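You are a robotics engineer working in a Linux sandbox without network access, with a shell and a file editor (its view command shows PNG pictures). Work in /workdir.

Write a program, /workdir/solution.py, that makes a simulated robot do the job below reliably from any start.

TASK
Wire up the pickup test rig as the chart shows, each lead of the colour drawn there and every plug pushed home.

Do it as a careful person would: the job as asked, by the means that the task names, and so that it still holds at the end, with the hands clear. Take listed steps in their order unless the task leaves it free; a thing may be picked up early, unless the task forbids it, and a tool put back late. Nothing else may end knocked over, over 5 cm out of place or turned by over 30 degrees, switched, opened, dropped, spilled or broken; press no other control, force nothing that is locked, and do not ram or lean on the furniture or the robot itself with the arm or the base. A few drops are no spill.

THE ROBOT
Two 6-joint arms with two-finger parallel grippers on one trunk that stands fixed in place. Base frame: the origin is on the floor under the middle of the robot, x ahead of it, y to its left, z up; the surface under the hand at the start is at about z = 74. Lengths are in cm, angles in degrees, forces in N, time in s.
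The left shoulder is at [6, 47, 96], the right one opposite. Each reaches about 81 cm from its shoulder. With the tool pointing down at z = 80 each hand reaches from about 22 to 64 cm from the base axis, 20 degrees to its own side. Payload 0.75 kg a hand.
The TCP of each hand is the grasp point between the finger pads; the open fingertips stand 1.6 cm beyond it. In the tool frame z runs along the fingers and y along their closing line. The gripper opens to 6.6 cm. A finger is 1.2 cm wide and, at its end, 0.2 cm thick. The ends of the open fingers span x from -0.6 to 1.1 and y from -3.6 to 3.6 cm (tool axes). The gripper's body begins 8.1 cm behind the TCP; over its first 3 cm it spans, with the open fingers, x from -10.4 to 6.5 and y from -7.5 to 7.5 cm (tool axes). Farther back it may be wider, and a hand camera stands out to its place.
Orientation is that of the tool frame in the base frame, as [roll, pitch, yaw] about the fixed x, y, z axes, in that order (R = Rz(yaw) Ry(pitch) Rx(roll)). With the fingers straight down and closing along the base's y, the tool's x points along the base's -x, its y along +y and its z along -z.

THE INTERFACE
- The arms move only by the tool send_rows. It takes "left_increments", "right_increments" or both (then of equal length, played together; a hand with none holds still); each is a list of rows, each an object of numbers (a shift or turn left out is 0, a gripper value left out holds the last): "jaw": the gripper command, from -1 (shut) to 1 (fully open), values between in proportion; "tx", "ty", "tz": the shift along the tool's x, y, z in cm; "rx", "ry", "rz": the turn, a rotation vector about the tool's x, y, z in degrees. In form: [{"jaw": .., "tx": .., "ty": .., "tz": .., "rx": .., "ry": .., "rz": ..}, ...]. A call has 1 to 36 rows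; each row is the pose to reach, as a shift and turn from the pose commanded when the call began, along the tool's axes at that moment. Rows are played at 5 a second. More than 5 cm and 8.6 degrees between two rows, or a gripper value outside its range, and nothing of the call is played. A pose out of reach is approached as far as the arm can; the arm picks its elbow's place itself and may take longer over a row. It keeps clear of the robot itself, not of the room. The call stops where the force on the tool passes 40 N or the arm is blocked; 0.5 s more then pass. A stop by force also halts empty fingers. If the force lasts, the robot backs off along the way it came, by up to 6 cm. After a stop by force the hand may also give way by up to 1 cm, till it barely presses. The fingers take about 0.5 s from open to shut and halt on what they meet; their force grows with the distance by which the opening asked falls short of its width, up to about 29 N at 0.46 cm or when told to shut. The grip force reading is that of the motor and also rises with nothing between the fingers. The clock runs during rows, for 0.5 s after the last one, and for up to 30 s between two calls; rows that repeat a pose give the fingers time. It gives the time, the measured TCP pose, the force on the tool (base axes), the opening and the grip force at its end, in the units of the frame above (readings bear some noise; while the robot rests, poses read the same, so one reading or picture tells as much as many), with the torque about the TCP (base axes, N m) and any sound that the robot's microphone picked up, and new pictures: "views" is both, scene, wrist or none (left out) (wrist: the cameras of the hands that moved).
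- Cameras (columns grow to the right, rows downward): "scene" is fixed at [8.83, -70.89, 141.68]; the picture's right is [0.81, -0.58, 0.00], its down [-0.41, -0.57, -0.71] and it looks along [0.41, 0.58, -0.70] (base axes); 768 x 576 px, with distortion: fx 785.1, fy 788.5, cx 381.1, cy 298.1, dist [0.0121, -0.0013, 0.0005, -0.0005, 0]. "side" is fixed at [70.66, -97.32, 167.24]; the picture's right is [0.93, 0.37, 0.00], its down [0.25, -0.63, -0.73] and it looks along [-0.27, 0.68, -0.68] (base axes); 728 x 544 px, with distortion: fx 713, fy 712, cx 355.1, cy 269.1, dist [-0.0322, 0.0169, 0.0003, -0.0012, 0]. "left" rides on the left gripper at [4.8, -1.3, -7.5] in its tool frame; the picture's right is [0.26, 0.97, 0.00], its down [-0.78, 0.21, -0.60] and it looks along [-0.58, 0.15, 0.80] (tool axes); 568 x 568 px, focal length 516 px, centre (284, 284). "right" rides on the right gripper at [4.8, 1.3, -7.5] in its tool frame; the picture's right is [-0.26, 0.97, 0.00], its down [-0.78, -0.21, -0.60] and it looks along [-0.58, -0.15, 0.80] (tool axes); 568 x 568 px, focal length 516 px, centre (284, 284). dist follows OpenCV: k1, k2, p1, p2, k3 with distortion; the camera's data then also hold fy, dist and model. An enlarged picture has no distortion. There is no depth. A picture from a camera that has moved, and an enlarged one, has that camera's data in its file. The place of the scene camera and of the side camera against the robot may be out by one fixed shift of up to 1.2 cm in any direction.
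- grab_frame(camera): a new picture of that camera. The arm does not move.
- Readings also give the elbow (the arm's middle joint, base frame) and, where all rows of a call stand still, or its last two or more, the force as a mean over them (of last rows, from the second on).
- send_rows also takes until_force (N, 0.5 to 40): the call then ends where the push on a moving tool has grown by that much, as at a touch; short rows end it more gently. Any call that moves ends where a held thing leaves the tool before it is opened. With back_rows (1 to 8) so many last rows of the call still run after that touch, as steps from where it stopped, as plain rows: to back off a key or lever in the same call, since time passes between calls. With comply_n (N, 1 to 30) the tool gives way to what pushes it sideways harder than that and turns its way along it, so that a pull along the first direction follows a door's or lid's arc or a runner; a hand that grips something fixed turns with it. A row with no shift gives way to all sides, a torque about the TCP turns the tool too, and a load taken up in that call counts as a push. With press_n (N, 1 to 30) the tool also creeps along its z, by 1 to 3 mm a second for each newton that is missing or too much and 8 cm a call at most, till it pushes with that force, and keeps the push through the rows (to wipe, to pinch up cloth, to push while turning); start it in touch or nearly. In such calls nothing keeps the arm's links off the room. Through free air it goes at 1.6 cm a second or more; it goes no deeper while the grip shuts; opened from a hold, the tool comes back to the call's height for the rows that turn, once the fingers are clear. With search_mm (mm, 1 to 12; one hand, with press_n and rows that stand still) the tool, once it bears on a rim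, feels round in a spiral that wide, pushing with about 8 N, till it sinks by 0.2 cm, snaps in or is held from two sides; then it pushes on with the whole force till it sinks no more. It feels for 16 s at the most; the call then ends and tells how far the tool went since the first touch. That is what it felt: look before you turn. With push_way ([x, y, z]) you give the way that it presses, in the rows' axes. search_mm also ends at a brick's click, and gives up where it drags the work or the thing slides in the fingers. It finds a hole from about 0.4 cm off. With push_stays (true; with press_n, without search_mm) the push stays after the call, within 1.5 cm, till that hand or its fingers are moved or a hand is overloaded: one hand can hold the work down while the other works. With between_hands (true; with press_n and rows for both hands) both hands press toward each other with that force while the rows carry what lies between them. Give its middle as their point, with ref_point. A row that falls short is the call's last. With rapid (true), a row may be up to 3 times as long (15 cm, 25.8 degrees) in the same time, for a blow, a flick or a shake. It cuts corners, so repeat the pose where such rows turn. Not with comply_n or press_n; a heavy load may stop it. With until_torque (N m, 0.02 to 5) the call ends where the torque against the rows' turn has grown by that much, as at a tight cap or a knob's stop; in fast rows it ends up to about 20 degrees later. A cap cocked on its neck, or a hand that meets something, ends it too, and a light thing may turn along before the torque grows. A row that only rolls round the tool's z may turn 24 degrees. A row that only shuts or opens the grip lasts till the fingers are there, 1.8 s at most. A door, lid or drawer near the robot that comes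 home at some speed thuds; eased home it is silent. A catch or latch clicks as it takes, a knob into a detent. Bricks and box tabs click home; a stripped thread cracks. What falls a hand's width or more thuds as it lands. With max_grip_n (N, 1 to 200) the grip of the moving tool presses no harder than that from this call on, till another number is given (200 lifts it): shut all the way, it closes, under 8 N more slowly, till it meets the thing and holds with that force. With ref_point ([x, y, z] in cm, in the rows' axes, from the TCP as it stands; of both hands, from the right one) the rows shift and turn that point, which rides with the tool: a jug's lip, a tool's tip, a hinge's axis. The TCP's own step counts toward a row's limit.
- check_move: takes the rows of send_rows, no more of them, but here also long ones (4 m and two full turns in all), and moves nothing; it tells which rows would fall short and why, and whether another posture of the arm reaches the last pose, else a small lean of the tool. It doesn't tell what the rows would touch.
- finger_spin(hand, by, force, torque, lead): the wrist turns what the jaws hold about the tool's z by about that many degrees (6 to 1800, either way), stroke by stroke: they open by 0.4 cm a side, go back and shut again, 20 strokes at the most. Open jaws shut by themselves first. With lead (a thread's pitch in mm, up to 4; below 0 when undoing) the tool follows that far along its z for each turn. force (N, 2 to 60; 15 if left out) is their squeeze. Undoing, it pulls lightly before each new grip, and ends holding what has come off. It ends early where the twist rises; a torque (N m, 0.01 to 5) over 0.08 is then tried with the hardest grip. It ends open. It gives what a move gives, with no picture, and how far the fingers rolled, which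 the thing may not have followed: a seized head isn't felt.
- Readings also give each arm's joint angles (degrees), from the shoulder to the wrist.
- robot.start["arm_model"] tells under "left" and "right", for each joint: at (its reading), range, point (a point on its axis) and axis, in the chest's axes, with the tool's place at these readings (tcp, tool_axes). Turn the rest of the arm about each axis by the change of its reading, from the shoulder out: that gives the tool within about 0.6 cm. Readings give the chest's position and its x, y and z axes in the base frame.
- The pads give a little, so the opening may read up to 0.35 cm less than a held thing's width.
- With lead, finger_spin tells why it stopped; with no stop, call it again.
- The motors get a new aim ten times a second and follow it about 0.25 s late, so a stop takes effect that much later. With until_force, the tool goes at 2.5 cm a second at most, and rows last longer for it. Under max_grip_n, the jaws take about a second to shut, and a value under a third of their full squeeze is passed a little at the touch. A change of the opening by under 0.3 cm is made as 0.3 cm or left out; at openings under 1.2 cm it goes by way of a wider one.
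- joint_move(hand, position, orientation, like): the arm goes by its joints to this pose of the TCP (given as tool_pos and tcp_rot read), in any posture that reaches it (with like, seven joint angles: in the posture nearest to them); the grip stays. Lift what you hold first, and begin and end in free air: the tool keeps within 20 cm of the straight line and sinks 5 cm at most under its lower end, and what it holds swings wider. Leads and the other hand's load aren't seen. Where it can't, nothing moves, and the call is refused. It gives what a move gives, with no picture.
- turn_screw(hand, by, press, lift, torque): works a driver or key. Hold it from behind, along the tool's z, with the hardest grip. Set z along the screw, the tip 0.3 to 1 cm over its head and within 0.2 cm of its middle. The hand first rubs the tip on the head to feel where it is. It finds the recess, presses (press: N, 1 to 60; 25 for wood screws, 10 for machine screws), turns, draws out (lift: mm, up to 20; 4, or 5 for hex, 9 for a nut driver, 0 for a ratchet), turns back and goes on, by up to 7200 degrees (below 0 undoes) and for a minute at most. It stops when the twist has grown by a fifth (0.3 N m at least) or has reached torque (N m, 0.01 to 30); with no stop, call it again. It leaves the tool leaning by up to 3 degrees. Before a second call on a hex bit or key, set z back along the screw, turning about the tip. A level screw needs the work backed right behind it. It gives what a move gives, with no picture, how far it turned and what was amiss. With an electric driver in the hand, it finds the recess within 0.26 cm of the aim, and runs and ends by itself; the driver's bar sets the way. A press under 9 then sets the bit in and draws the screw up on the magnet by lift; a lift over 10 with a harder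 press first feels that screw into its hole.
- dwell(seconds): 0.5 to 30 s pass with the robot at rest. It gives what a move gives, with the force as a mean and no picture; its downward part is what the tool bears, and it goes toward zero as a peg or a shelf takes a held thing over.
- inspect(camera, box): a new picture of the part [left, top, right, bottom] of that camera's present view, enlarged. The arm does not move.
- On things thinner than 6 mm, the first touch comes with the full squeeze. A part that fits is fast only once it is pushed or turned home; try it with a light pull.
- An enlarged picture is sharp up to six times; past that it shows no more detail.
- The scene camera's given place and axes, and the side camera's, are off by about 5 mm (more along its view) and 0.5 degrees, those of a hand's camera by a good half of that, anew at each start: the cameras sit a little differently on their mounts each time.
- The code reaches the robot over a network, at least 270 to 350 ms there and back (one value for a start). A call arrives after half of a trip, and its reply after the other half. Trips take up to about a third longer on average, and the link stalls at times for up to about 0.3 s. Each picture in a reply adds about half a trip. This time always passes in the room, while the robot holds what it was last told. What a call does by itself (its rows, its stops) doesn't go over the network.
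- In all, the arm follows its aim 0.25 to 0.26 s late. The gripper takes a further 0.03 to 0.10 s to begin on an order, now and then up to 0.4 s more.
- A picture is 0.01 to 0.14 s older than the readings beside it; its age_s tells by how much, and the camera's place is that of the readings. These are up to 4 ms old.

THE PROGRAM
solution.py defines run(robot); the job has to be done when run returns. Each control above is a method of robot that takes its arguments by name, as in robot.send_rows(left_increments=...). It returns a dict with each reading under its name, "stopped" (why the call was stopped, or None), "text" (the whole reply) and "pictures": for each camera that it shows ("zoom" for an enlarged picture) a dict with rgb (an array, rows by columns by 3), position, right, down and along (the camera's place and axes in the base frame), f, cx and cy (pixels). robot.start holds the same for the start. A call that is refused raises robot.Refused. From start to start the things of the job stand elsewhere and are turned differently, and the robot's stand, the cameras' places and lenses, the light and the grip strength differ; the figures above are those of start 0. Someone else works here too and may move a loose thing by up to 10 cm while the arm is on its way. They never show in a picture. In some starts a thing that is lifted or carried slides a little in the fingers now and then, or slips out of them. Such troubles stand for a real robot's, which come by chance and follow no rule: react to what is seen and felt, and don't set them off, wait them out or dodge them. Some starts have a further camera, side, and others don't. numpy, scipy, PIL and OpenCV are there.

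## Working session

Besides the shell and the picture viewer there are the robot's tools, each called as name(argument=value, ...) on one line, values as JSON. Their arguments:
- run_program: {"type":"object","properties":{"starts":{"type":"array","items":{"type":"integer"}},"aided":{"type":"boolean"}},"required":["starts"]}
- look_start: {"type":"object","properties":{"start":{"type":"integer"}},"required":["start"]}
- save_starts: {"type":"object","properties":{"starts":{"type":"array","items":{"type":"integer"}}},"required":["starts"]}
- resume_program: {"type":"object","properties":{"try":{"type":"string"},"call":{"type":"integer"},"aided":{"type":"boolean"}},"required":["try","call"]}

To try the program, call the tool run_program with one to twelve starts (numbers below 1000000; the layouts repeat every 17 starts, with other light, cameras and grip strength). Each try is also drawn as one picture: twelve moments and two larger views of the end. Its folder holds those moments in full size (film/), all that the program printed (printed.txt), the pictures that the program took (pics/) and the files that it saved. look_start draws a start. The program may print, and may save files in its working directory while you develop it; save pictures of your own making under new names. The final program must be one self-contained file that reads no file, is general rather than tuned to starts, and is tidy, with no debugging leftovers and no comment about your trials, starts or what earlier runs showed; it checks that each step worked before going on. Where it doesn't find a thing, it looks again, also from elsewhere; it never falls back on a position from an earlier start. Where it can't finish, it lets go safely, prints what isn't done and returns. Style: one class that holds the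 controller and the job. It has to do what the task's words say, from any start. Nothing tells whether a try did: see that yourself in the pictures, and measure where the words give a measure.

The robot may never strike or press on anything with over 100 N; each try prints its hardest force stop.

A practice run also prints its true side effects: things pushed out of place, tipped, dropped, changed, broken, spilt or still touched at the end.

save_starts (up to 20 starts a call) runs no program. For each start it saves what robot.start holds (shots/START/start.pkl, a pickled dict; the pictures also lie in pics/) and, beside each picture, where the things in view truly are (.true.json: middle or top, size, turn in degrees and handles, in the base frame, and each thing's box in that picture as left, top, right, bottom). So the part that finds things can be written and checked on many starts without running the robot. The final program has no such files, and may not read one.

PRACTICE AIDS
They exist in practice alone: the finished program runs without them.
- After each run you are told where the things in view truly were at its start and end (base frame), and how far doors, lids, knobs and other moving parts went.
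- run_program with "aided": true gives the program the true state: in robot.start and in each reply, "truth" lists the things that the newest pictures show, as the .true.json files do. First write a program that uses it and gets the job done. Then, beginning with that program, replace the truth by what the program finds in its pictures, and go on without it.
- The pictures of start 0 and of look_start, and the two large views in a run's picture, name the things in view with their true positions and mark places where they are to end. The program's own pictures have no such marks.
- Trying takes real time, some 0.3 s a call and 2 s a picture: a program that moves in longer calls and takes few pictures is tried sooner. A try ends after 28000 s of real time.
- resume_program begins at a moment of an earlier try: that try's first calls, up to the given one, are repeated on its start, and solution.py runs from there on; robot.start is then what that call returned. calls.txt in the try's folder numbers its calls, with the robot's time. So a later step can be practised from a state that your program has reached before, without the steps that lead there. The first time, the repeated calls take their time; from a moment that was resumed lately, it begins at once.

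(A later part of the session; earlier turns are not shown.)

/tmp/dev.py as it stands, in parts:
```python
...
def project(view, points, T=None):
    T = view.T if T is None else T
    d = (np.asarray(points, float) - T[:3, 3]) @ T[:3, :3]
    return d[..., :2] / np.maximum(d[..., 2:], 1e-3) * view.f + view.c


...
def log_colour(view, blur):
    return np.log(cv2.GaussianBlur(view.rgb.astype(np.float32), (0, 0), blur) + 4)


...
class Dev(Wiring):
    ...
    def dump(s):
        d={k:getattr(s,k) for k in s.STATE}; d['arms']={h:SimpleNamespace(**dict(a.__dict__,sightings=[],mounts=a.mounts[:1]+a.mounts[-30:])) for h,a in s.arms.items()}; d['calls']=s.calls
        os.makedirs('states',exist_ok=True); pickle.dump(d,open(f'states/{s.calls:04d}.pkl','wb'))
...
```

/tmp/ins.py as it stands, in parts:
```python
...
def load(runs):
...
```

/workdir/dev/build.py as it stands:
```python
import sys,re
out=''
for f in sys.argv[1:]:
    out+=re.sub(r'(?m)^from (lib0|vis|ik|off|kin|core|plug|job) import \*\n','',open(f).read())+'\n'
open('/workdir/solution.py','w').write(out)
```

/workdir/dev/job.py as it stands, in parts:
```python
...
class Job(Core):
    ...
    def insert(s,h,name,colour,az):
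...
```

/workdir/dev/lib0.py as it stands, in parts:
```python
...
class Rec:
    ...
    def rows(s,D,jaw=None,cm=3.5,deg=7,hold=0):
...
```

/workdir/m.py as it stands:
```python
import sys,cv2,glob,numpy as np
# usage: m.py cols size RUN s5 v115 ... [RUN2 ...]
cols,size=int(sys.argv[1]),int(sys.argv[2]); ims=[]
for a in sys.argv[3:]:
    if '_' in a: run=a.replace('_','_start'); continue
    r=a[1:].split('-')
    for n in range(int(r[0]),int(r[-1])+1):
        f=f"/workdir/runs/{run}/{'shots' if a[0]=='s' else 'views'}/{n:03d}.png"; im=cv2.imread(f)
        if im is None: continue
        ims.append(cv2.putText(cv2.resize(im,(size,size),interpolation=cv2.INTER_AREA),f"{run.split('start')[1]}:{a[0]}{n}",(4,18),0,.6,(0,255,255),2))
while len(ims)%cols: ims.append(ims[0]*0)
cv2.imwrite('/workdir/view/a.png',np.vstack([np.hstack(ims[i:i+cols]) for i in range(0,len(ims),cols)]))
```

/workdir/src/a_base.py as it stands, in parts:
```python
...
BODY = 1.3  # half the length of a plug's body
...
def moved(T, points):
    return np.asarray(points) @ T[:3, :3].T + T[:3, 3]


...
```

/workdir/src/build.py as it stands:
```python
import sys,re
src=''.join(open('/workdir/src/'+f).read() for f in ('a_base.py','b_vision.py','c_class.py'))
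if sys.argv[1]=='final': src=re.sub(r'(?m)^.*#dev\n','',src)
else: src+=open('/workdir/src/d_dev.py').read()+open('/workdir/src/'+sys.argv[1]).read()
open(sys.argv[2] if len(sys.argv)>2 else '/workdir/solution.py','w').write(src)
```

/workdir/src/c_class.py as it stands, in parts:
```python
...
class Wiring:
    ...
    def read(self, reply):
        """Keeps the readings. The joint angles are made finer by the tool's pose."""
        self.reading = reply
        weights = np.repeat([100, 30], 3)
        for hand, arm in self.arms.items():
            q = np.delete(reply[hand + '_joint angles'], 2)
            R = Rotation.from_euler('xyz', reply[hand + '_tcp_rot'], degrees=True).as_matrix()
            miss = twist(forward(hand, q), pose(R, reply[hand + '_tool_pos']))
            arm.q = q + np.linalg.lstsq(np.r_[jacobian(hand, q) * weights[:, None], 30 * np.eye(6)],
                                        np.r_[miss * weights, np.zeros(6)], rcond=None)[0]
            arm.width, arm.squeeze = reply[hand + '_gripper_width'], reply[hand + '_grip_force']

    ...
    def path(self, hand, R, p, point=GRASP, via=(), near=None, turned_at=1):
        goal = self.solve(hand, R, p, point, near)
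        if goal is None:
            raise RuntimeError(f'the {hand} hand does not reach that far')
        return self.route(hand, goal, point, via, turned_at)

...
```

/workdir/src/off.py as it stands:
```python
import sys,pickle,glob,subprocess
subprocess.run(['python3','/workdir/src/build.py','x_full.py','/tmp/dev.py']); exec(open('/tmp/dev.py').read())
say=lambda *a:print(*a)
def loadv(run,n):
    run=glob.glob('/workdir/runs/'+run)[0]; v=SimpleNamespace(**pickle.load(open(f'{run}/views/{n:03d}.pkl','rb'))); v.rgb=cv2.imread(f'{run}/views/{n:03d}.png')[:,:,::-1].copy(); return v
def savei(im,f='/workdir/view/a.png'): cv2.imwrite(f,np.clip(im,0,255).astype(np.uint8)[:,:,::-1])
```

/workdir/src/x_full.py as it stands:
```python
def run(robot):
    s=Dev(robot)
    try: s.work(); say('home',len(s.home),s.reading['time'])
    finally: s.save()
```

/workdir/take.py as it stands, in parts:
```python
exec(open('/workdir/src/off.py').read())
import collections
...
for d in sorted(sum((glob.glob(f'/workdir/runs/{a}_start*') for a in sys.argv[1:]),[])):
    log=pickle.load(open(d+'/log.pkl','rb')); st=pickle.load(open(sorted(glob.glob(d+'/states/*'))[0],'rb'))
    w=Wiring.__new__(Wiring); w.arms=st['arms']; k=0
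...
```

```bash
cd /workdir; cat > /tmp/wt.py <<'E'
import sys; sys.path.insert(0,'/tmp'); from ins import *
S=[s for s in load(sys.argv[1:]) if s['ev'] and s['kind']=='second']
logs={}; rows=[]
for s in S:
    d='runs/'+s['run'].replace('_','_start')
    if d not in logs:
        try: logs={d:pickle.load(open(d+'/log.pkl','rb'))}
        except Exception: continue
    log=logs[d]; c=lambda n:pickle.load(open(f'{d}/views/{n:03d}.pkl','rb'))['call']
    if log[0][2].get('time',0)>1: continue
    c0,c1,c2=c(s['nv']-3),c(s['nv']),c(s['n'])
    W=lambda a,b:[o[s['hand']+'_gripper_width'] for n,k,o in log[a:b] if 'time' in o]
    pre=W(c0-1,c1+1); mid=W(c1+1,c2+1); post=W(c2+1,c2+5)
    rows.append((s['w'],s['out'],s['run'],s['sock'],pre[0],pre[2],pre[-4],pre[-1],mid[-2],mid[-1],post,max(s['shifts'] or [0])))
pickle.dump(rows,open('/tmp/wt.pkl','wb'))
f=lambda w:'%02d'%round((w-1)*100)
for r in sorted(rows):
    if r[1]!='snap': print(r[2],r[3],' '.join(map(f,r[4:10])),'|',' '.join(map(f,r[10])),r[11],r[1])
print()
for lo,hi in((1,1.095),(1.095,1.115),(1.115,1.135),(1.135,1.16),(1.16,1.19),(1.19,2)):
    print(lo,hi,'  '.join(f(r[4])+'.'+f(r[7])+'.'+f(r[9])+'.'+f(r[10][0])+f':{r[11]}' for r in [r for r in rows if lo<=r[0]<hi and r[1]=='snap'][:26]))
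E
python3 /tmp/wt.py 041 042 043 044 045
```

```text
041_39 selector bridge 10 10 10 10 10 10 | 10 10 10 2 nosnap
043_49 volume out 11 11 11 11 11 11 | 11 11 11 11 26 SHALLOW
041_38 amp power 11 11 11 11 11 09 | 07 07 07 5 nosnap
044_53 amp power 12 12 12 12 12 12 | 12 08 08 08 0 NOENTRY
045_46 volume in 12 12 12 12 12 09 | 09 09 09 09 0 NOENTRY
043_46 volume out 12 12 12 12 12 12 | 12 12 12 12 30 SHALLOW
045_46 amp power 12 12 12 12 12 12 | 09 09 09 09 9 SHALLOW
045_53 amp power 12 12 12 12 12 12 | 12 08 08 08 9 SHALLOW
045_58 selector bridge 12 12 12 12 12 09 | 09 09 09 09 16 SHALLOW
041_45 amp in 13 13 13 13 13 13 | 13 10 10 28 SHALLOW
043_38 selector neck 13 13 13 13 13 09 | 09 07 07 07 9 SHALLOW
044_35 selector neck 13 13 13 13 10 08 | 08 08 08 08 10 SHALLOW
043_45 amp in 13 13 10 10 10 10 | 10 10 10 10 0 nosnap
045_49 amp in 14 14 14 14 11 11 | 11 11 08 08 11 SHALLOW
041_34 selector bridge 15 15 15 15 15 09 | 09 08 08 10 SHALLOW
043_35 volume in 15 15 13 10 10 08 | 08 08 08 08 13 SHALLOW
043_50 volume out 15 15 15 15 15 15 | 10 10 10 10 13 SHALLOW
045_35 amp power 15 15 15 15 15 15 | 10 08 08 08 12 SHALLOW
045_35 volume in 15 15 15 15 15 10 | 08 08 08 08 15 SHALLOW
043_48 amp in 18 18 18 18 18 18 | 16 16 16 16 1 nosnap
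045_46 amp in 20 20 20 20 17 17 | 17 14 17 17 9 SHALLOW

1 1.095 09.09.09.08:1  09.09.09.09:0  09.09.09.09:0  08.08.08.08:1  05.05.03.01:4  09.09.09.09:5  07.07.07.07:0  09.09.09.09:0  09.09.09.09:1  09.09.09.09:0  08.08.08.08:0  07.07.07.07:0  09.09.09.09:1  09.09.09.09:0  09.09.09.08:2  08.08.08.08:1  08.08.08.08:0  08.08.08.08:0  08.08.08.08:0  09.09.09.09:0  08.08.08.08:0  09.09.09.09:0  09.09.09.09:0  09.09.09.09:6  09.09.09.09:1  07.07.07.07:2
1.095 1.115 11.11.09.09:0  10.10.08.08:1  11.11.09.09:1  11.09.09.09:0  11.11.09.09:1  11.09.09.09:0  10.10.10.10:0  10.10.10.10:0  11.11.11.11:0  11.09.09.09:0  11.11.11.11:1  11.11.11.11:1  11.11.11.11:0  10.08.08.08:0  10.10.10.10:0  10.10.10.10:1  11.11.09.09:0  11.09.09.07:4  11.11.11.11:0  11.09.09.09:0  11.11.11.11:1  10.10.10.10:0  10.10.10.10:1  11.11.11.10:1  11.11.09.09:2  11.11.10.09:2
1.115 1.135 13.13.13.13:1  12.12.12.12:1  13.13.12.12:0  13.13.12.12:0  13.13.13.10:0  13.07.07.07:1  13.13.11.11:1  13.13.13.13:0  13.13.13.13:0  13.13.13.13:0  12.12.12.12:0  12.12.09.09:2  12.12.12.12:0  12.12.12.12:0  12.11.10.10:2  12.12.11.09:2  12.12.12.10:3  12.14.12.12:0  12.12.12.12:0  12.12.10.10:1  12.08.08.08:0  12.12.12.12:2  12.12.12.12:1  12.08.08.08:5  12.12.12.12:1  12.12.12.12:0
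1.135 1.16 14.14.14.14:0  15.14.14.14:2  15.15.15.15:0  15.13.13.13:0  15.15.15.10:2  14.14.14.14:1  14.14.14.14:0  14.10.10.10:1  15.13.13.13:0  15.15.15.12:1  15.13.13.13:0  15.15.15.15:0  15.14.14.14:0  14.14.14.14:0  15.15.13.13:0  14.11.11.11:1  14.14.14.11:1  15.15.15.15:1  15.15.15.15:5  15.15.15.15:2  15.15.15.15:1  15.15.15.15:0  15.15.15.15:1  15.13.13.13:2  15.14.14.14:0  15.15.15.11:3
1.16 1.19 18.15.13.15:0  18.14.14.14:0  18.18.18.18:1  18.18.18.18:0  18.18.18.18:0  18.15.15.15:0  18.18.18.18:1  17.17.17.17:2  18.16.16.16:0  16.16.16.13:6  17.14.14.14:0  16.16.10.10:2  16.16.16.16:0  16.16.16.13:0  16.15.15.15:0  16.15.15.15:0  18.18.18.15:5  18.18.18.16:2  18.13.13.13:0  16.16.16.16:0  16.16.16.16:0  18.18.16.16:4  18.15.15.15:1  17.15.15.15:1  16.16.16.16:0  16.16.16.16:1
1.19 2 20.20.20.20:0  20.20.20.15:0  22.22.22.22:0  20.20.20.20:0  23.22.22.22:1  23.25.25.23:2  22.22.22.22:0  22.22.22.22:5  22.22.22.22:0  22.22.22.22:2  23.23.23.23:5  20.20.20.20:2  22.22.22.22:4  22.22.22.22:2  21.21.21.21:0  22.22.22.22:1  22.22.22.22:3  22.22.22.22:1  22.22.22.22:1  25.23.23.23:2  20.20.20.17:1  22.22.22.20:3  19.19.19.16:1  22.22.22.22:2  21.20.20.20:0  23.23.23.23:2
```

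```bash
cd /workdir; cat > /tmp/mv.py <<'E'
exec(open('/workdir/src/off.py').read())
import sys; sys.path.insert(0,'/tmp'); from ins import load
import collections
S=[s for s in load(sys.argv[1:]) if s['ev']]
def sh(a,b,p,size=(44,28)):
    place=tuple(project(a,moved(a.tool,p)))
    t,w=(cv2.getRectSubPix(log_colour(v,1),sz,place) for v,sz in((a,size),(b,(size[0]+20,size[1]+60))))
    M=cv2.matchTemplate(w,t,cv2.TM_CCOEFF_NORMED); i,j=np.unravel_index(M.argmax(),M.shape); return i-30,j-10
for s in S:
    run=s['run'].replace('_','_start'); ax=np.array([np.sin(np.radians(s['tilt'])),0,np.cos(np.radians(s['tilt']))])
    a,b=loadv(run,s['nv']),loadv(run,s['n'])
    s['ref']=sh(a,b,s['mid']-ax*BODY)
    s['pre']=sh(a,loadv(run,s['nv']-3),s['mid']-ax*BODY) if s['kind']=='second' else (0,0)
    s['dw']=a.width-b.width
pickle.dump(S,open('/tmp/mv.pkl','wb'))
for kind in('table','second'):
    for bad in(0,1):
        s=[x for x in S if x['kind']==kind and (x['out']!='snap')==bad]
        print(kind,bad,'ref dy',sorted(collections.Counter(int(np.clip(x['ref'][0],-6,6)) for x in s).items()),'\n    pre dy',sorted(collections.Counter(int(np.clip(x['pre'][0],-6,6)) for x in s).items()))
for s in S:
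    if s['out']!='snap': print(s['run'],s['sock'],s['kind'],[int(v) for v in s['pre']],[int(v) for v in s['ref']],round(s['dw'],2),s['shifts'],s['out'])
E
python3 /tmp/mv.py 041 042 043 044 045
```

```text
table 0 ref dy [(0, 302), (1, 9)] 
    pre dy [(0, 311)]
table 1 ref dy [(0, 1)] 
    pre dy [(0, 1)]
second 0 ref dy [(-1, 2), (0, 180), (1, 50), (2, 20), (3, 6), (4, 4), (5, 1), (6, 2)] 
    pre dy [(-3, 1), (-1, 39), (0, 197), (1, 25), (2, 3)]
second 1 ref dy [(-6, 3), (0, 4), (1, 1), (2, 1), (3, 5), (4, 1), (6, 6)] 
    pre dy [(-6, 1), (-1, 1), (0, 15), (1, 1), (2, 1), (6, 2)]
041_34 selector bridge second [1, 0] [8, 2] 0.06 [10] SHALLOW
041_38 amp power second [0, 0] [3, 0] 0.02 [5] nosnap
041_39 selector bridge second [0, 0] [0, 0] 0.0 [2] nosnap
041_43 middle pickup table [0, 0] [0, 0] 0.0 [1] nosnap
041_45 amp in second [12, 3] [-30, -4] 0.0 [28] SHALLOW
043_35 volume in second [0, 2] [3, 2] 0.02 [13] SHALLOW
043_38 selector neck second [0, -1] [7, -1] 0.04 [9] SHALLOW
043_45 amp in second [-1, 0] [0, 0] 0.0 [0] nosnap
043_46 volume out second [-28, 9] [-29, 10] 0.0 [30] SHALLOW
043_48 amp in second [2, 5] [4, 10] 0.0 [1] nosnap
043_49 volume out second [12, -6] [-24, 1] 0.0 [26] SHALLOW
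043_50 volume out second [0, 5] [9, 9] 0.0 [13] SHALLOW
044_35 selector neck second [0, 1] [8, -1] 0.05 [10] SHALLOW
044_35 tone out end [0, 0] [3, 1] 0.0 [7, 6, 8] nosnap
044_35 tone in end [0, 0] [2, -2] 0.0 [10] SHALLOW
044_53 amp power second [0, 0] [0, 0] 0.0 [] NOENTRY
044_61 tone in end [0, 0] [0, -1] 0.02 [0] nosnap
044_68 tone in end [0, 0] [22, 3] 0.0 [8, 30] SHALLOW
045_35 volume in second [0, 0] [7, 3] 0.05 [15] SHALLOW
045_35 amp power second [0, 2] [9, -3] 0.0 [12] SHALLOW
045_46 amp in second [0, 0] [1, 0] 0.03 [9] SHALLOW
045_46 volume in second [0, -1] [3, 0] 0.03 [] NOENTRY
045_46 amp power second [0, 2] [0, 1] 0.0 [7, 9] SHALLOW
045_49 amp in second [0, 0] [3, 0] 0.03 [11] SHALLOW
045_53 amp power second [0, 1] [3, 1] 0.0 [9] SHALLOW
045_58 selector bridge second [0, 0] [2, 2] 0.03 [16] SHALLOW
```

```bash
cd /workdir; cat > /tmp/mv2.py <<'E'
import pickle,numpy as np,collections
S=[s for s in pickle.load(open('/tmp/mv.pkl','rb')) if s['kind']!='table' and abs(s['pre'][0])<4]
for red in(0,1):
  for lo,hi in((1,1.095),(1.095,1.115),(1.115,1.135),(1.135,1.155),(1.155,1.175),(1.175,1.195),(1.195,1.215),(1.215,2)):
    s=[x for x in S if lo<=x['w']<hi and (x['col']=='red')==red]
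    if not s: continue
    P=[sum(e[0]=='P' for e in x['ev']) for x in s]
    sl=[-[e for e in x['ev'] if e[0]=='P'][-1][1][2] for x in s if x['out']=='snap']
    print('red' if red else '   ',lo,hi,len(s),'bad',sum(x['out']!='snap' for x in s),'refdy',np.bincount([min(abs(x['ref'][0]),4) for x in s],minlength=5),'shift',np.bincount([min(max(x['shifts'] or [0]),6) for x in s],minlength=7),'tries %.2f'%np.mean([sum(e[0]=='t' for e in x['ev']) for x in s]),'pushes %.1f max %d'%(np.mean(P),max(P)))
s=[x for x in pickle.load(open('/tmp/mv.pkl','rb')) if x['kind']=='table']; P=[sum(e[0]=='P' for e in x['ev']) for x in s]; print('table',np.mean(P),max(P))
E
python3 /tmp/mv2.py
```

```text
    1 1.095 37 bad 2 refdy [27  6  2  1  1] shift [20 11  2  1  0  1  2] tries 1.30 pushes 2.8 max 8
    1.095 1.115 64 bad 3 refdy [45 11  7  0  1] shift [31 21  8  1  1  1  1] tries 1.20 pushes 3.2 max 13
    1.115 1.135 48 bad 5 refdy [33  7  4  2  2] shift [20 16  6  3  0  0  3] tries 1.12 pushes 2.9 max 11
    1.135 1.155 56 bad 5 refdy [33 11  4  2  6] shift [28 14  5  1  1  1  6] tries 1.14 pushes 2.5 max 5
    1.155 1.175 23 bad 0 refdy [19  4  0  0  0] shift [12  6  5  0  0  0  0] tries 1.04 pushes 2.3 max 3
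    1.175 1.195 17 bad 1 refdy [11  4  0  1  1] shift [8 5 1 1 1 1 0] tries 1.12 pushes 3.2 max 10
    1.195 1.215 10 bad 1 refdy [9 1 0 0 0] shift [6 2 1 0 0 0 1] tries 1.10 pushes 2.8 max 4
    1.215 2 9 bad 0 refdy [4 4 0 1 0] shift [3 5 0 0 0 1 0] tries 1.00 pushes 3.2 max 6
red 1 1.095 3 bad 0 refdy [2 0 0 0 1] shift [1 0 0 0 1 0 1] tries 1.67 pushes 2.7 max 3
red 1.095 1.115 4 bad 1 refdy [0 1 0 3 0] shift [0 0 0 2 1 1 0] tries 1.00 pushes 4.2 max 11
red 1.115 1.135 7 bad 3 refdy [3 2 1 1 0] shift [2 1 1 0 0 1 2] tries 1.71 pushes 1.7 max 4
red 1.135 1.155 5 bad 1 refdy [2 1 0 1 1] shift [0 1 1 2 0 0 1] tries 1.00 pushes 2.0 max 3
red 1.155 1.175 6 bad 0 refdy [3 2 0 0 1] shift [3 0 0 0 1 1 1] tries 1.00 pushes 2.3 max 4
red 1.175 1.195 2 bad 0 refdy [2 0 0 0 0] shift [1 1 0 0 0 0 0] tries 1.50 pushes 3.0 max 3
red 1.195 1.215 3 bad 0 refdy [2 0 0 0 1] shift [1 0 0 1 0 0 1] tries 1.00 pushes 1.3 max 2
red 1.215 2 12 bad 0 refdy [5 3 4 0 0] shift [1 1 6 2 1 1 0] tries 1.25 pushes 1.9 max 3
table 2.8044871794871793 11
```

```bash
cd /workdir; cat > /tmp/mv3.py <<'E'
import pickle,numpy as np,collections
A=[s for s in pickle.load(open('/tmp/mv.pkl','rb')) if abs(s['pre'][0])<4]
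for s in A:
    t=np.radians(s['tilt']); ax=np.array([np.sin(t),np.cos(t)]); fw=np.array([-np.cos(t),np.sin(t)])
    s['m']=s['mid'][[0,2]]-s['h'][0]*fw+s['h'][2]*ax; s['d']=(s['m']-[.2,1.13])@fw; s['a']=(s['m']-[.2,1.13])@ax
def tab(S,name,f,edges):
    v=np.array([f(s) for s in S]); b=np.array([abs(s['ref'][0])>=1 for s in S]); c=np.array([max(s['shifts'] or [9])>=2 for s in S])
    print('  ',name,' | '.join(f'{lo}..{hi}: {b[(v>=lo)&(v<hi)].sum()},{c[(v>=lo)&(v<hi)].sum()}/{((v>=lo)&(v<hi)).sum()}' for lo,hi in zip(edges,edges[1:])))
for kind in('table','second','end'):
  for hand in('left','right'):
    S=[s for s in A if s['kind']==kind and s['hand']==hand]; print(kind,hand)
    tab(S,'depth',lambda s:s['d'],[-2,-.5,-.35,-.2,-.05,.1,2])
    tab(S,'axial',lambda s:s['a'],[-2,-.2,-.05,.1,.25,2])
g=collections.defaultdict(list)
for s in A: g[s['kind'],s['sock']].append(s)
for k,v in sorted(g.items()):
    if len(v)>5: print(k,len(v),'ref %.2f shift %.2f d %.2f+-%.2f a %.2f'%(np.mean([abs(s['ref'][0])>=1 for s in v]),np.mean([max(s['shifts'] or [9])>=2 for s in v]),np.mean([s['d'] for s in v]),np.std([s['d'] for s in v]),np.mean([s['a'] for s in v])))
E
python3 /tmp/mv3.py
```

```text
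table left
   depth -2..-0.5: 0,0/0 | -0.5..-0.35: 0,2/10 | -0.35..-0.2: 1,5/21 | -0.2..-0.05: 2,12/63 | -0.05..0.1: 1,4/76 | 0.1..2: 0,1/11
   axial -2..-0.2: 0,0/1 | -0.2..-0.05: 0,9/38 | -0.05..0.1: 3,12/93 | 0.1..0.25: 1,3/42 | 0.25..2: 0,0/7
table right
   depth -2..-0.5: 0,0/0 | -0.5..-0.35: 0,0/3 | -0.35..-0.2: 0,2/33 | -0.2..-0.05: 4,0/84 | -0.05..0.1: 0,0/9 | 0.1..2: 1,1/2
   axial -2..-0.2: 0,0/0 | -0.2..-0.05: 0,0/1 | -0.05..0.1: 1,0/4 | 0.1..0.25: 2,1/49 | 0.25..2: 2,2/77
second left
   depth -2..-0.5: 14,14/19 | -0.5..-0.35: 11,17/34 | -0.35..-0.2: 12,10/48 | -0.2..-0.05: 11,9/50 | -0.05..0.1: 6,3/12 | 0.1..2: 2,2/2
   axial -2..-0.2: 4,5/16 | -0.2..-0.05: 10,13/39 | -0.05..0.1: 21,16/58 | 0.1..0.25: 16,17/41 | 0.25..2: 5,4/11
second right
   depth -2..-0.5: 1,2/5 | -0.5..-0.35: 4,5/17 | -0.35..-0.2: 13,7/44 | -0.2..-0.05: 16,8/34 | -0.05..0.1: 6,5/15 | 0.1..2: 3,0/3
   axial -2..-0.2: 3,4/5 | -0.2..-0.05: 5,3/16 | -0.05..0.1: 23,14/58 | 0.1..0.25: 9,5/30 | 0.25..2: 3,1/9
end left
   depth -2..-0.5: 0,0/0 | -0.5..-0.35: 0,0/0 | -0.35..-0.2: 0,0/4 | -0.2..-0.05: 0,0/0 | -0.05..0.1: 0,0/2 | 0.1..2: 4,2/4
   axial -2..-0.2: 0,0/2 | -0.2..-0.05: 1,0/1 | -0.05..0.1: 0,0/2 | 0.1..0.25: 2,1/2 | 0.25..2: 1,1/3
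end right
   depth -2..-0.5: 0,0/0 | -0.5..-0.35: 0,0/0 | -0.35..-0.2: 0,1/3 | -0.2..-0.05: 1,1/6 | -0.05..0.1: 2,1/4 | 0.1..2: 0,0/0
   axial -2..-0.2: 1,2/3 | -0.2..-0.05: 1,0/3 | -0.05..0.1: 1,1/5 | 0.1..0.25: 0,0/1 | 0.25..2: 0,0/1
('end', 'tone in') 10 ref 0.40 shift 0.20 d 0.03+-0.29 a 0.04
('end', 'tone out') 11 ref 0.27 shift 0.27 d -0.13+-0.09 a -0.08
('second', 'amp in') 34 ref 0.53 shift 0.26 d -0.23+-0.21 a 0.06
('second', 'amp power') 42 ref 0.55 shift 0.71 d -0.41+-0.22 a 0.02
('second', 'selector bridge') 45 ref 0.24 shift 0.13 d -0.18+-0.18 a 0.09
('second', 'selector middle') 45 ref 0.16 shift 0.16 d -0.24+-0.16 a -0.05
('second', 'selector neck') 44 ref 0.18 shift 0.20 d -0.25+-0.13 a 0.05
('second', 'volume in') 42 ref 0.43 shift 0.33 d -0.25+-0.17 a 0.01
('second', 'volume out') 31 ref 0.45 shift 0.23 d -0.22+-0.14 a 0.04
('table', 'amp in') 10 ref 0.00 shift 0.00 d -0.08+-0.11 a 0.01
('table', 'battery') 44 ref 0.02 shift 0.43 d -0.18+-0.11 a 0.01
('table', 'bridge pickup') 45 ref 0.02 shift 0.04 d -0.16+-0.15 a 0.28
('table', 'middle pickup') 45 ref 0.00 shift 0.04 d -0.03+-0.12 a 0.04
('table', 'neck pickup') 45 ref 0.02 shift 0.04 d -0.04+-0.16 a 0.08
('table', 'selector out') 44 ref 0.05 shift 0.02 d -0.15+-0.08 a 0.25
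('table', 'tone in') 34 ref 0.06 shift 0.00 d -0.15+-0.08 a 0.26
('table', 'tone out') 35 ref 0.06 shift 0.03 d -0.06+-0.10 a 0.03
('table', 'volume out') 8 ref 0.00 shift 0.00 d -0.14+-0.05 a 0.26
```

```bash
cd /workdir; for s in 35 46 49 53 58; do echo "# $s"; awk '/SHALLOW|NO ENTRY/{p=1} /FAIL/{if(p)print substr($0,1,70);p=0} /^ step/{p=0} p' runs/045_start$s/say.txt | sed 's/ F \[.*\]//' | cut -c1-120 | head -38; done
```

```text
# 35
  SHALLOW
   press -3.0 tilt 44.42 [0.03 0.03 0.26] 1.08
   press -6.0 tilt 44.42 [0.23 -0.1 0.8 ] 1.08
  in hand 174 [0.28 -0.05 1.39] was [0.39 -0.04 1.48] tilt 74.36 46.58 0.62
  in hand 177 [0.26 -0.04 1.39] was [0.39 -0.04 1.48] tilt 80.78 46.58 0.62
  in hand 180 [0.28 -0.04 1.36] was [0.39 -0.04 1.48] tilt 81.73 46.58 0.61
FAIL the plug has turned in the fingers call 488 [2.97, 1.08]
  SHALLOW
   press -3.0 tilt 46.74 [0.17 0.15 0.37] 1.08
   press -6.0 tilt 46.74 [0.48 0.35 1.16] 1.08
  in hand 232 [0.3 -0.01 1.24] was [0.39 -0.03 1.34] tilt 59.22 49.03 0.69
  in hand 235 [0.29 -0.01 1.23] was [0.3 -0.01 1.24] tilt 60.00 59.22 0.73
  ref 236 stroke err [0.03 -0.01 -0.25] hole [0.53 -0.27 -0.25] seen [0. -0.24 0. ]
  try [0. 0.] got [0.11 0.14 -0.02]
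  try [0. 0.] got [-0.03 0.16 -0.2 ]
   press 5.0 tilt 58.02 [0.03 0.01 -0.03] 1.08
   press 6.0 tilt 60.90 [0.1 0.48 -0.09] 1.08
   shift 7 237
   press 9.0 tilt 62.90 [-0.05 0.36 -0.2 ] 1.08
   shift 10 238
  SHALLOW
   press -3.0 tilt 57.90 [0.23 0.42 0.54] 1.08
  in hand 241 [0.08 0. 1.11] was [0.29 -0.01 1.23] tilt 69.34 60.00 0.61
  in hand 244 [0.13 0. 1.14] was [0.29 -0.01 1.23] tilt 72.00 60.00 0.61
  in hand 247 [0.07 -0.01 1.11] was [0.29 -0.01 1.23] tilt 69.34 60.00 0.61
FAIL the plug has turned in the fingers call 682 [1.08, 3.04]
# 46
  SHALLOW
   press -3.0 tilt 43.34 [0.05 0.38 0.41] 1.17
   press -6.0 tilt 43.34 [0.28 0.44 1.12] 1.17
  in hand 127 [0.17 0.02 1.15] was [0.27 -0.01 1.25] tilt 50.88 45.92 0.70
  ref 128 stroke err [0.07 0.11 -0.05] hole [-0.03 -0.01 -0.05] seen [-0.1 0.02 0. ]
  try [0. 0.] got [0.02 0.07 -0.12]
   press 5.0 tilt 49.69 [-0.04 -0.06 -0.25] 1.17
   press 6.0 tilt 51.51 [-0.02 0. -0.68] 1.17
   shift 1 129
   press 11.0 tilt 52.94 [-0.01 0. -0.94] 1.17
   TEXT ['heard: snap']
   press 13.0 tilt 55.08 [-0.03 -0. -1.36] 1.14
   press 13.0 tilt 55.08 [0.02 0.01 -1.38] 1.14
  corner 0.63
  shot 5
== namespace(colour='black', sockets=('tone in', 'volume out'), side='right', worker='right', helper='left', carried=Fal
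  NO ENTRY
  in hand 182 [0.1 -0.01 1.13] was [0.13 -0.01 1.16] tilt 65.19 48.81 0.67
  in hand 185 [0.1 -0.01 1.13] was [0.13 -0.01 1.16] tilt 65.19 48.81 0.66
  in hand 188 [0.1 -0.01 1.13] was [0.13 -0.01 1.16] tilt 64.85 48.81 0.66
FAIL the plug has turned in the fingers call 536 [3.04, 1.09]
  SHALLOW
   press -3.0 tilt 49.16 [0.21 0.31 0.61] 1.09
  in hand 242 [0.22 0.06 1.09] was [0.28 0.05 1.16] tilt 62.57 50.66 0.67
  in hand 245 [0.21 0.08 1.09] was [0.22 0.06 1.09] tilt 63.34 62.57 0.73
  in hand 248 [0.22 0.06 1.09] was [0.22 0.06 1.09] tilt 63.25 62.57 0.73
FAIL the plug has turned in the fingers call 709 [1.09, 3.02]
# 49
  SHALLOW
   press -3.0 tilt 43.59 [0.07 0.34 0.28] 1.08
   press -6.0 tilt 43.59 [0.35 0.46 1.01] 1.08
  in hand 123 [0.2 0. 1.02] was [0.25 -0.04 1.07] tilt 63.35 45.44 0.59
  in hand 126 [0.19 0.01 1.02] was [0.25 -0.04 1.07] tilt 63.19 45.44 0.60
  in hand 129 [0.16 -0.02 0.98] was [0.25 -0.04 1.07] tilt 80.24 45.44 0.61
FAIL the plug has turned in the fingers call 359 [1.08, 3.03]
# 53
  SHALLOW
   press -3.0 tilt 48.78 [0.14 0.61 0.57] 1.08
  in hand 192 [0.51 0.07 1.32] was [0.55 0.04 1.36] tilt 70.11 49.70 0.60
  in hand 195 [0.5 0.07 1.32] was [0.55 0.04 1.36] tilt 69.58 49.70 0.59
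  in hand 198 [0.5 0.06 1.32] was [0.55 0.04 1.36] tilt 69.93 49.70 0.60
FAIL the plug has turned in the fingers call 541 [1.08, 3.04]
# 58
  SHALLOW
   press -3.0 tilt 46.04 [-0.01 -0.7 0.19] 1.09
   press -6.0 tilt 46.04 [0.21 -0.59 0.81] 1.09
  in hand 96 [0.15 -0.04 1.13] was [0.19 0.06 1.17] tilt 60.45 47.33 0.48
  in hand 99 [0.13 -0.01 1.13] was [0.15 -0.04 1.13] tilt 60.96 60.45 0.50
  ref 100 stroke err [0.07 0.16 -0.02] hole [0.03 -0.02 -0.02] seen [0. 0. 0.]
  try [0. 0.] got [0.05 0. 0. ]
  try [-0.08 -0. ] got [-0.02 0.11 -0.02]
  try [-0.08 -0. ] got [-0.08 0.05 -0.05]
  try [-0. -0.04] got [-0.12 -0.09 -0.07]
   press 5.0 tilt 59.53 [-0.03 -0.05 -0.07] 1.09
  NO ENTRY
  in hand 103 [0.13 0.04 1.13] was [0.13 -0.01 1.13] tilt 90.37 60.96 0.50
  in hand 106 [0.13 0.04 1.13] was [0.13 -0.01 1.13] tilt 89.68 60.96 0.50
  in hand 109 [0.13 0.04 1.13] was [0.13 -0.01 1.13] tilt 89.68 60.96 0.50
FAIL the plug has turned in the fingers call 287 [3.0, 1.09]
  NO ENTRY
  in hand 125 [0.32 -0.03 1.12] was [0.34 -0.03 1.13] tilt 59.20 59.54 0.69
  ref 126 stroke err [0.01 -0.14 0.1 ] hole [0.23 0.09 0.1 ] seen [0.47 0.11 0. ]
  try [0. 0.] got [-0.09 -0.03 -0.25]
   press 6.0 tilt 60.44 [-0.04 -0.04 -0.45] 1.09
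   shift 0 127
   press 9.0 tilt 61.86 [-0.07 -0.06 -0.81] 1.09
   shift 0 128
   press 11.0 tilt 61.86 [-0.01 -0.04 -0.96] 1.09
   TEXT ['heard: snap']
   press 13.0 tilt 64.01 [0.05 -0.06 -1.36] 1.09
   press 13.0 tilt 64.01 [0.09 -0.06 -1.38] 1.09
  corner 0.69
```

```bash
cd /workdir; awk '/selector out/{p=1} p' runs/045_start47/say.txt | sed 's/ F \[.*\]//' | cut -c1-170 | grep -v "press\|shift" | tail -42; ls runs/045_start47/shots | tail -3; python3 m.py 4 470 045_47 s6-9 v166-177
```

```text
 step red [] [] plug None call 496 t 1489.7
  hanging [175, 176] [([1.77, -0.9, -0.42], [0.04, -0.1, -0.99], 0.79)]
  hanging [177, 178] [([-0.06, -0.07, 0. ], [0.01, -0.13, -0.99], 0.76)]
  pinch [44.11 3.49 105.95] kink 0.0 azimuth 70 [-0.58 0.96 6.37]
 step red [] [] plug cord call 506 t 1539.6
  approach battery -72.44 50.83
  carried [-0.15 -0.04 -0.06] [[-0.2, 0.6, 2.4], [-0.9, -0.5, 0.4]]
  in hand 183 [0.19 0.04 1.14] was [0.31 0. 1.24] tilt 49.53 51.15 0.59
  ref 184 stroke err [-0. 0.25 -0.05] hole [0.1 -0.08 -0.05] seen [0.12 -0.09 0. ]
  try [0. 0.] got [-0.1 -0.02 -0.22]
   TEXT ['heard: snap']
  corner 0.64
 step red ['battery'] [] None cord call 524 t 1584.1
   TEXT ["left hand out of reach, approached as far as the arm can: row 3 (row 3: the arm can't take that pose from this"]
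  hanging [187, 188] [([2.64, -4.08, -0.96], [-0.46, 0.13, -0.88], 0.48), ([1.68, -3.1, -1.19], [0.13, -0.29, -0.95], 0.45)]
   TEXT ['stopped in row 6 (right hand): the arm was blocked; the commanded pose is now the measured one']
FAIL stopped in row 6 (right hand): the arm was blocked; the commanded pose is now the measured one call 530 [6.56, 0.15]
  shot 7
 step red ['battery'] [] None cord call 536 t 1626.2
   TEXT ['the right wrist leant on something, up to 7 N', 'stopped in row 7 (right hand): the force on the tool passed its limit at 44 N (the readings are from after the'
FAIL stopped in row 7 (right hand): the force on the tool passed its limit at 44 N (the readings are from after the stop); the commanded pose is now the measured one call
  shot 8
 step red ['battery'] [] None cord call 539 t 1629.2
   TEXT ['the right wrist leant on something, up to 26 N', 'heard: pop', 'stopped in row 7 (right hand): the force on the tool passed its limit at 51 N (the readings are 
FAIL stopped in row 7 (right hand): the force on the tool passed its limit at 51 N (the readings are from after the stop); the commanded pose is now the measured one call
  shot 9
 step red ['battery'] [] None cord call 542 t 1632.7
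   TEXT ['the right wrist leant on something, up to 29 N', 'stopped in row 7 (right hand): the force on the tool passed its limit at 54 N (the readings are from after the
FAIL stopped in row 7 (right hand): the force on the tool passed its limit at 54 N (the readings are from after the stop); the commanded pose is now the measured one call
  shot 10
   TEXT ['the right wrist leant on something, up to 4 N']
   TEXT ['the right wrist leant on something, up to 4 N']
   TEXT ['the right wrist leant on something, up to 4 N', 'stopped in row 3 (right hand): the force on the tool passed its limit at 40 N (the readings are from after the'
 step red ['battery'] [] None None call 548 t 1641.7
  approach battery -72.44 50.83
   TEXT ['heard: pop']
 step red [] [] plug None call 560 t 1670.7
   TEXT ['the right wrist leant on something, up to 50 N', 'stopped in row 16 (right hand): the force on the tool passed its limit at 56 N (the readings are from after th
FAIL stopped in row 16 (right hand): the force on the tool passed its limit at 56 N (the readings are from after the stop); the commanded pose is now the measured one cal
  shot 11
CAPPED
home 12 1679.1
009.png
010.png
011.png
```

View /workdir/view/a.png

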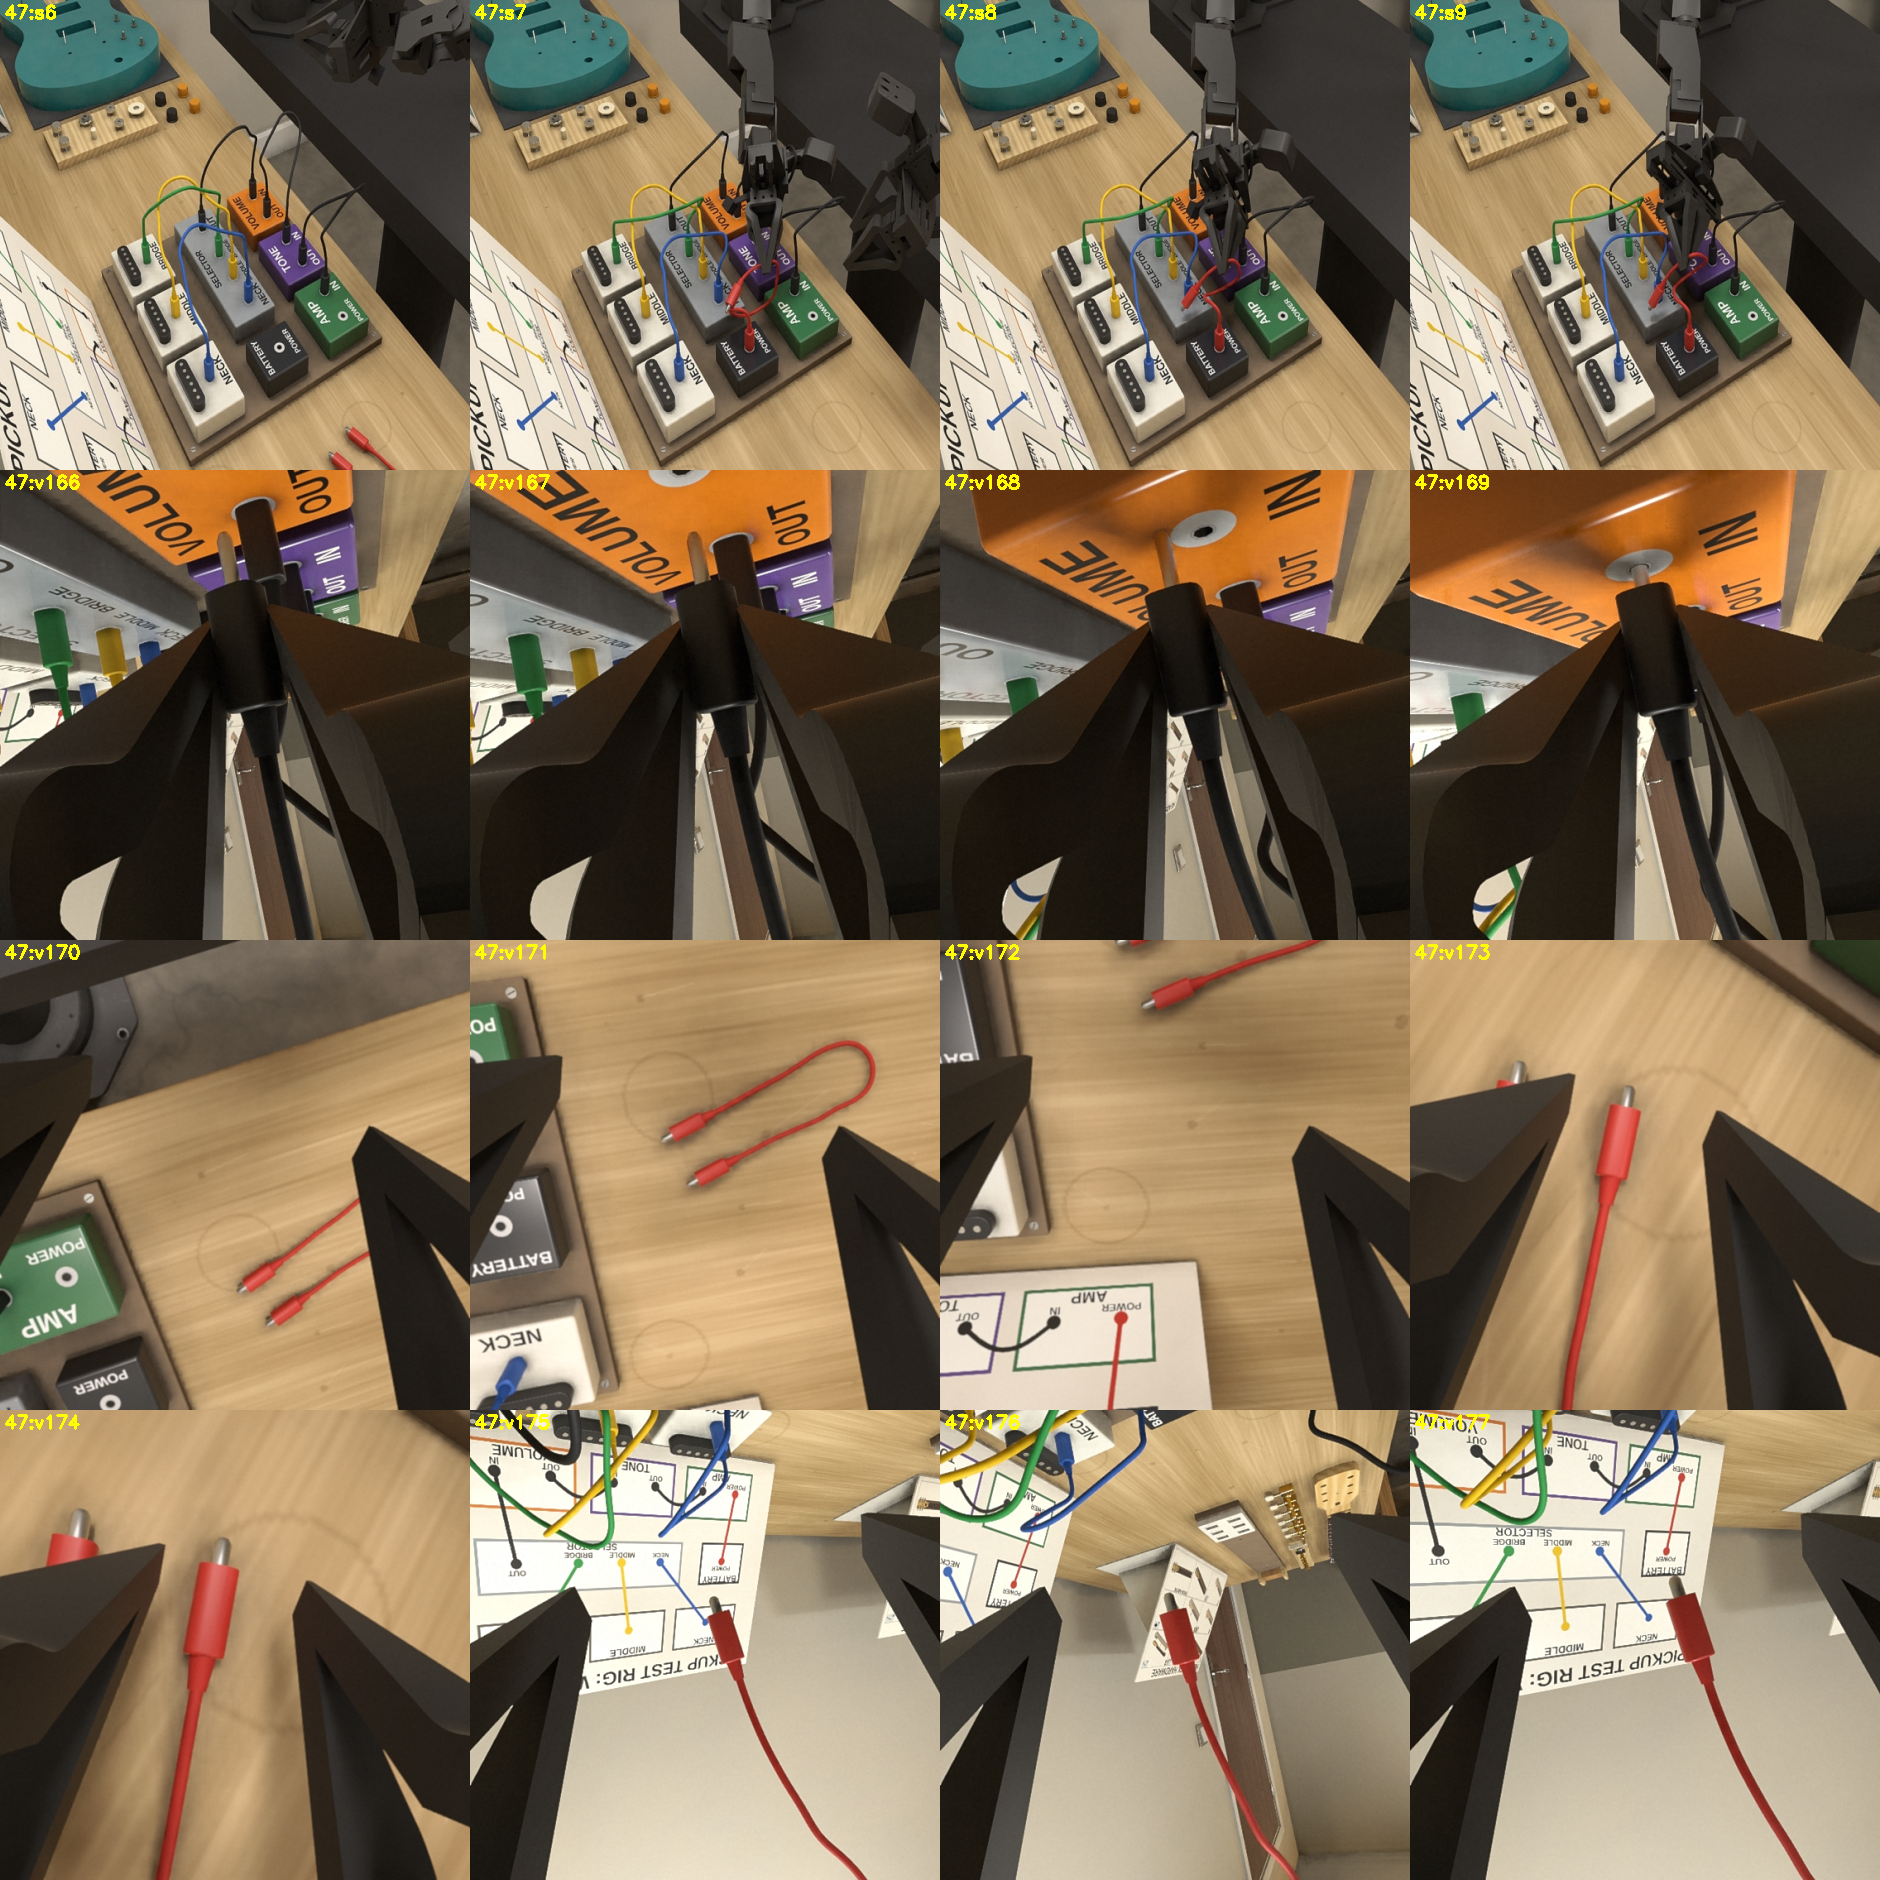

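```bash
cd /workdir; python3 - <<'E'
exec(open('/workdir/src/off.py').read())
log=pickle.load(open('runs/045_start47/log.pkl','rb'))
for i in range(521,531):
    n,k,o=log[i]
    if 'time' not in o: print(i,n); continue
    print(i,n,[ (a,len(b)) for a,b in k.items() if 'incr' in a],'L',o['left_joint angles'],np.round(o['left_tool_pos'],1),'R',np.round(o['right_tool_pos'],1),[l for l in o['text'].split('\n') if 'reach' in l])
E
grep -h "out of reach" runs/04[1-5]_start*/say.txt | cut -c1-150 | sed 's/[0-9]\+/N/g' | sort | uniq -c; grep -c "out of reach" runs/04[1-5]_start*/say.txt | grep -v ":0"; python3 m.py 3 470 045_47 v185-188
```

```text
521 send_rows [('left_increments', 4)] L [22.9, 34.0, 0.0, 114.9, 103.4, 37.6, -143.7] [45.4 17.5 79.8] R [42.8  7.9 97. ] []
522 send_rows [('left_increments', 3)] L [22.8, 34.0, 0.0, 114.9, 102.4, 37.6, -142.6] [45.3 17.6 79.6] R [42.8  7.9 97. ] []
523 send_rows [('left_increments', 6)] L [18.9, 23.8, 0.0, 124.0, 102.5, 37.5, -142.6] [44.  21.4 83.7] R [42.8  7.9 96.9] []
524 send_rows [('left_increments', 6)] L [11.1, 7.8, 0.0, 124.3, 70.9, 42.5, -115.0] [43.  26.8 91.7] R [42.8  7.9 96.9] []
525 send_rows [('right_increments', 7)] L [11.1, 7.7, 0.0, 124.3, 70.8, 42.5, -115.0] [43.  26.8 91.7] R [37.5 16.8 98.2] []
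526 grab_frame
527 send_rows [('left_increments', 13)] L [46.0, -11.1, 0.0, 147.8, 26.6, -9.9, -25.8] [32.4 21.9 92.6] R [37.6 16.8 98.3] []
528 send_rows [('left_increments', 13)] L [42.2, -10.3, 0.0, 143.8, 21.7, -0.6, -29.7] [33.3 22.3 92.3] R [37.6 16.8 98.3] ["left hand out of reach, approached as far as the arm can: row 3 (row 3: the arm can't take that pose from this posture; short by 0.4 cm and 3.0 degrees)"]
529 send_rows [('right_increments', 36)] L [42.2, -10.1, 0.0, 143.5, 22.6, -0.5, -30.4] [33.5 22.2 92.4] R [37.  14.7 86. ] []
530 send_rows [('right_increments', 12)] L [42.1, -10.1, 0.0, 143.5, 22.4, -0.4, -30.4] [33.5 22.2 92.3] R [40.4 13.4 86.3] []
     10    TEXT ["left hand out of reach, approached as far as the arm can: row N (row N: the arm can't take that pose from this"]
      5    TEXT ["right hand out of reach, approached as far as the arm can: row N (row N: the arm can't take that pose from thi"]
      1    TEXT ['left hand out of reach, approached as far as the arm can: row N (row N: joint N at its end (N is at the should']
runs/041_start35/say.txt:1
runs/041_start38/say.txt:1
runs/041_start42/say.txt:1
runs/041_start45/say.txt:1
runs/043_start21/say.txt:1
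runs/043_start38/say.txt:2
runs/043_start46/say.txt:1
runs/044_start47/say.txt:1
runs/044_start48/say.txt:1
runs/044_start59/say.txt:2
runs/044_start61/say.txt:2
runs/044_start68/say.txt:1
runs/045_start47/say.txt:1
```

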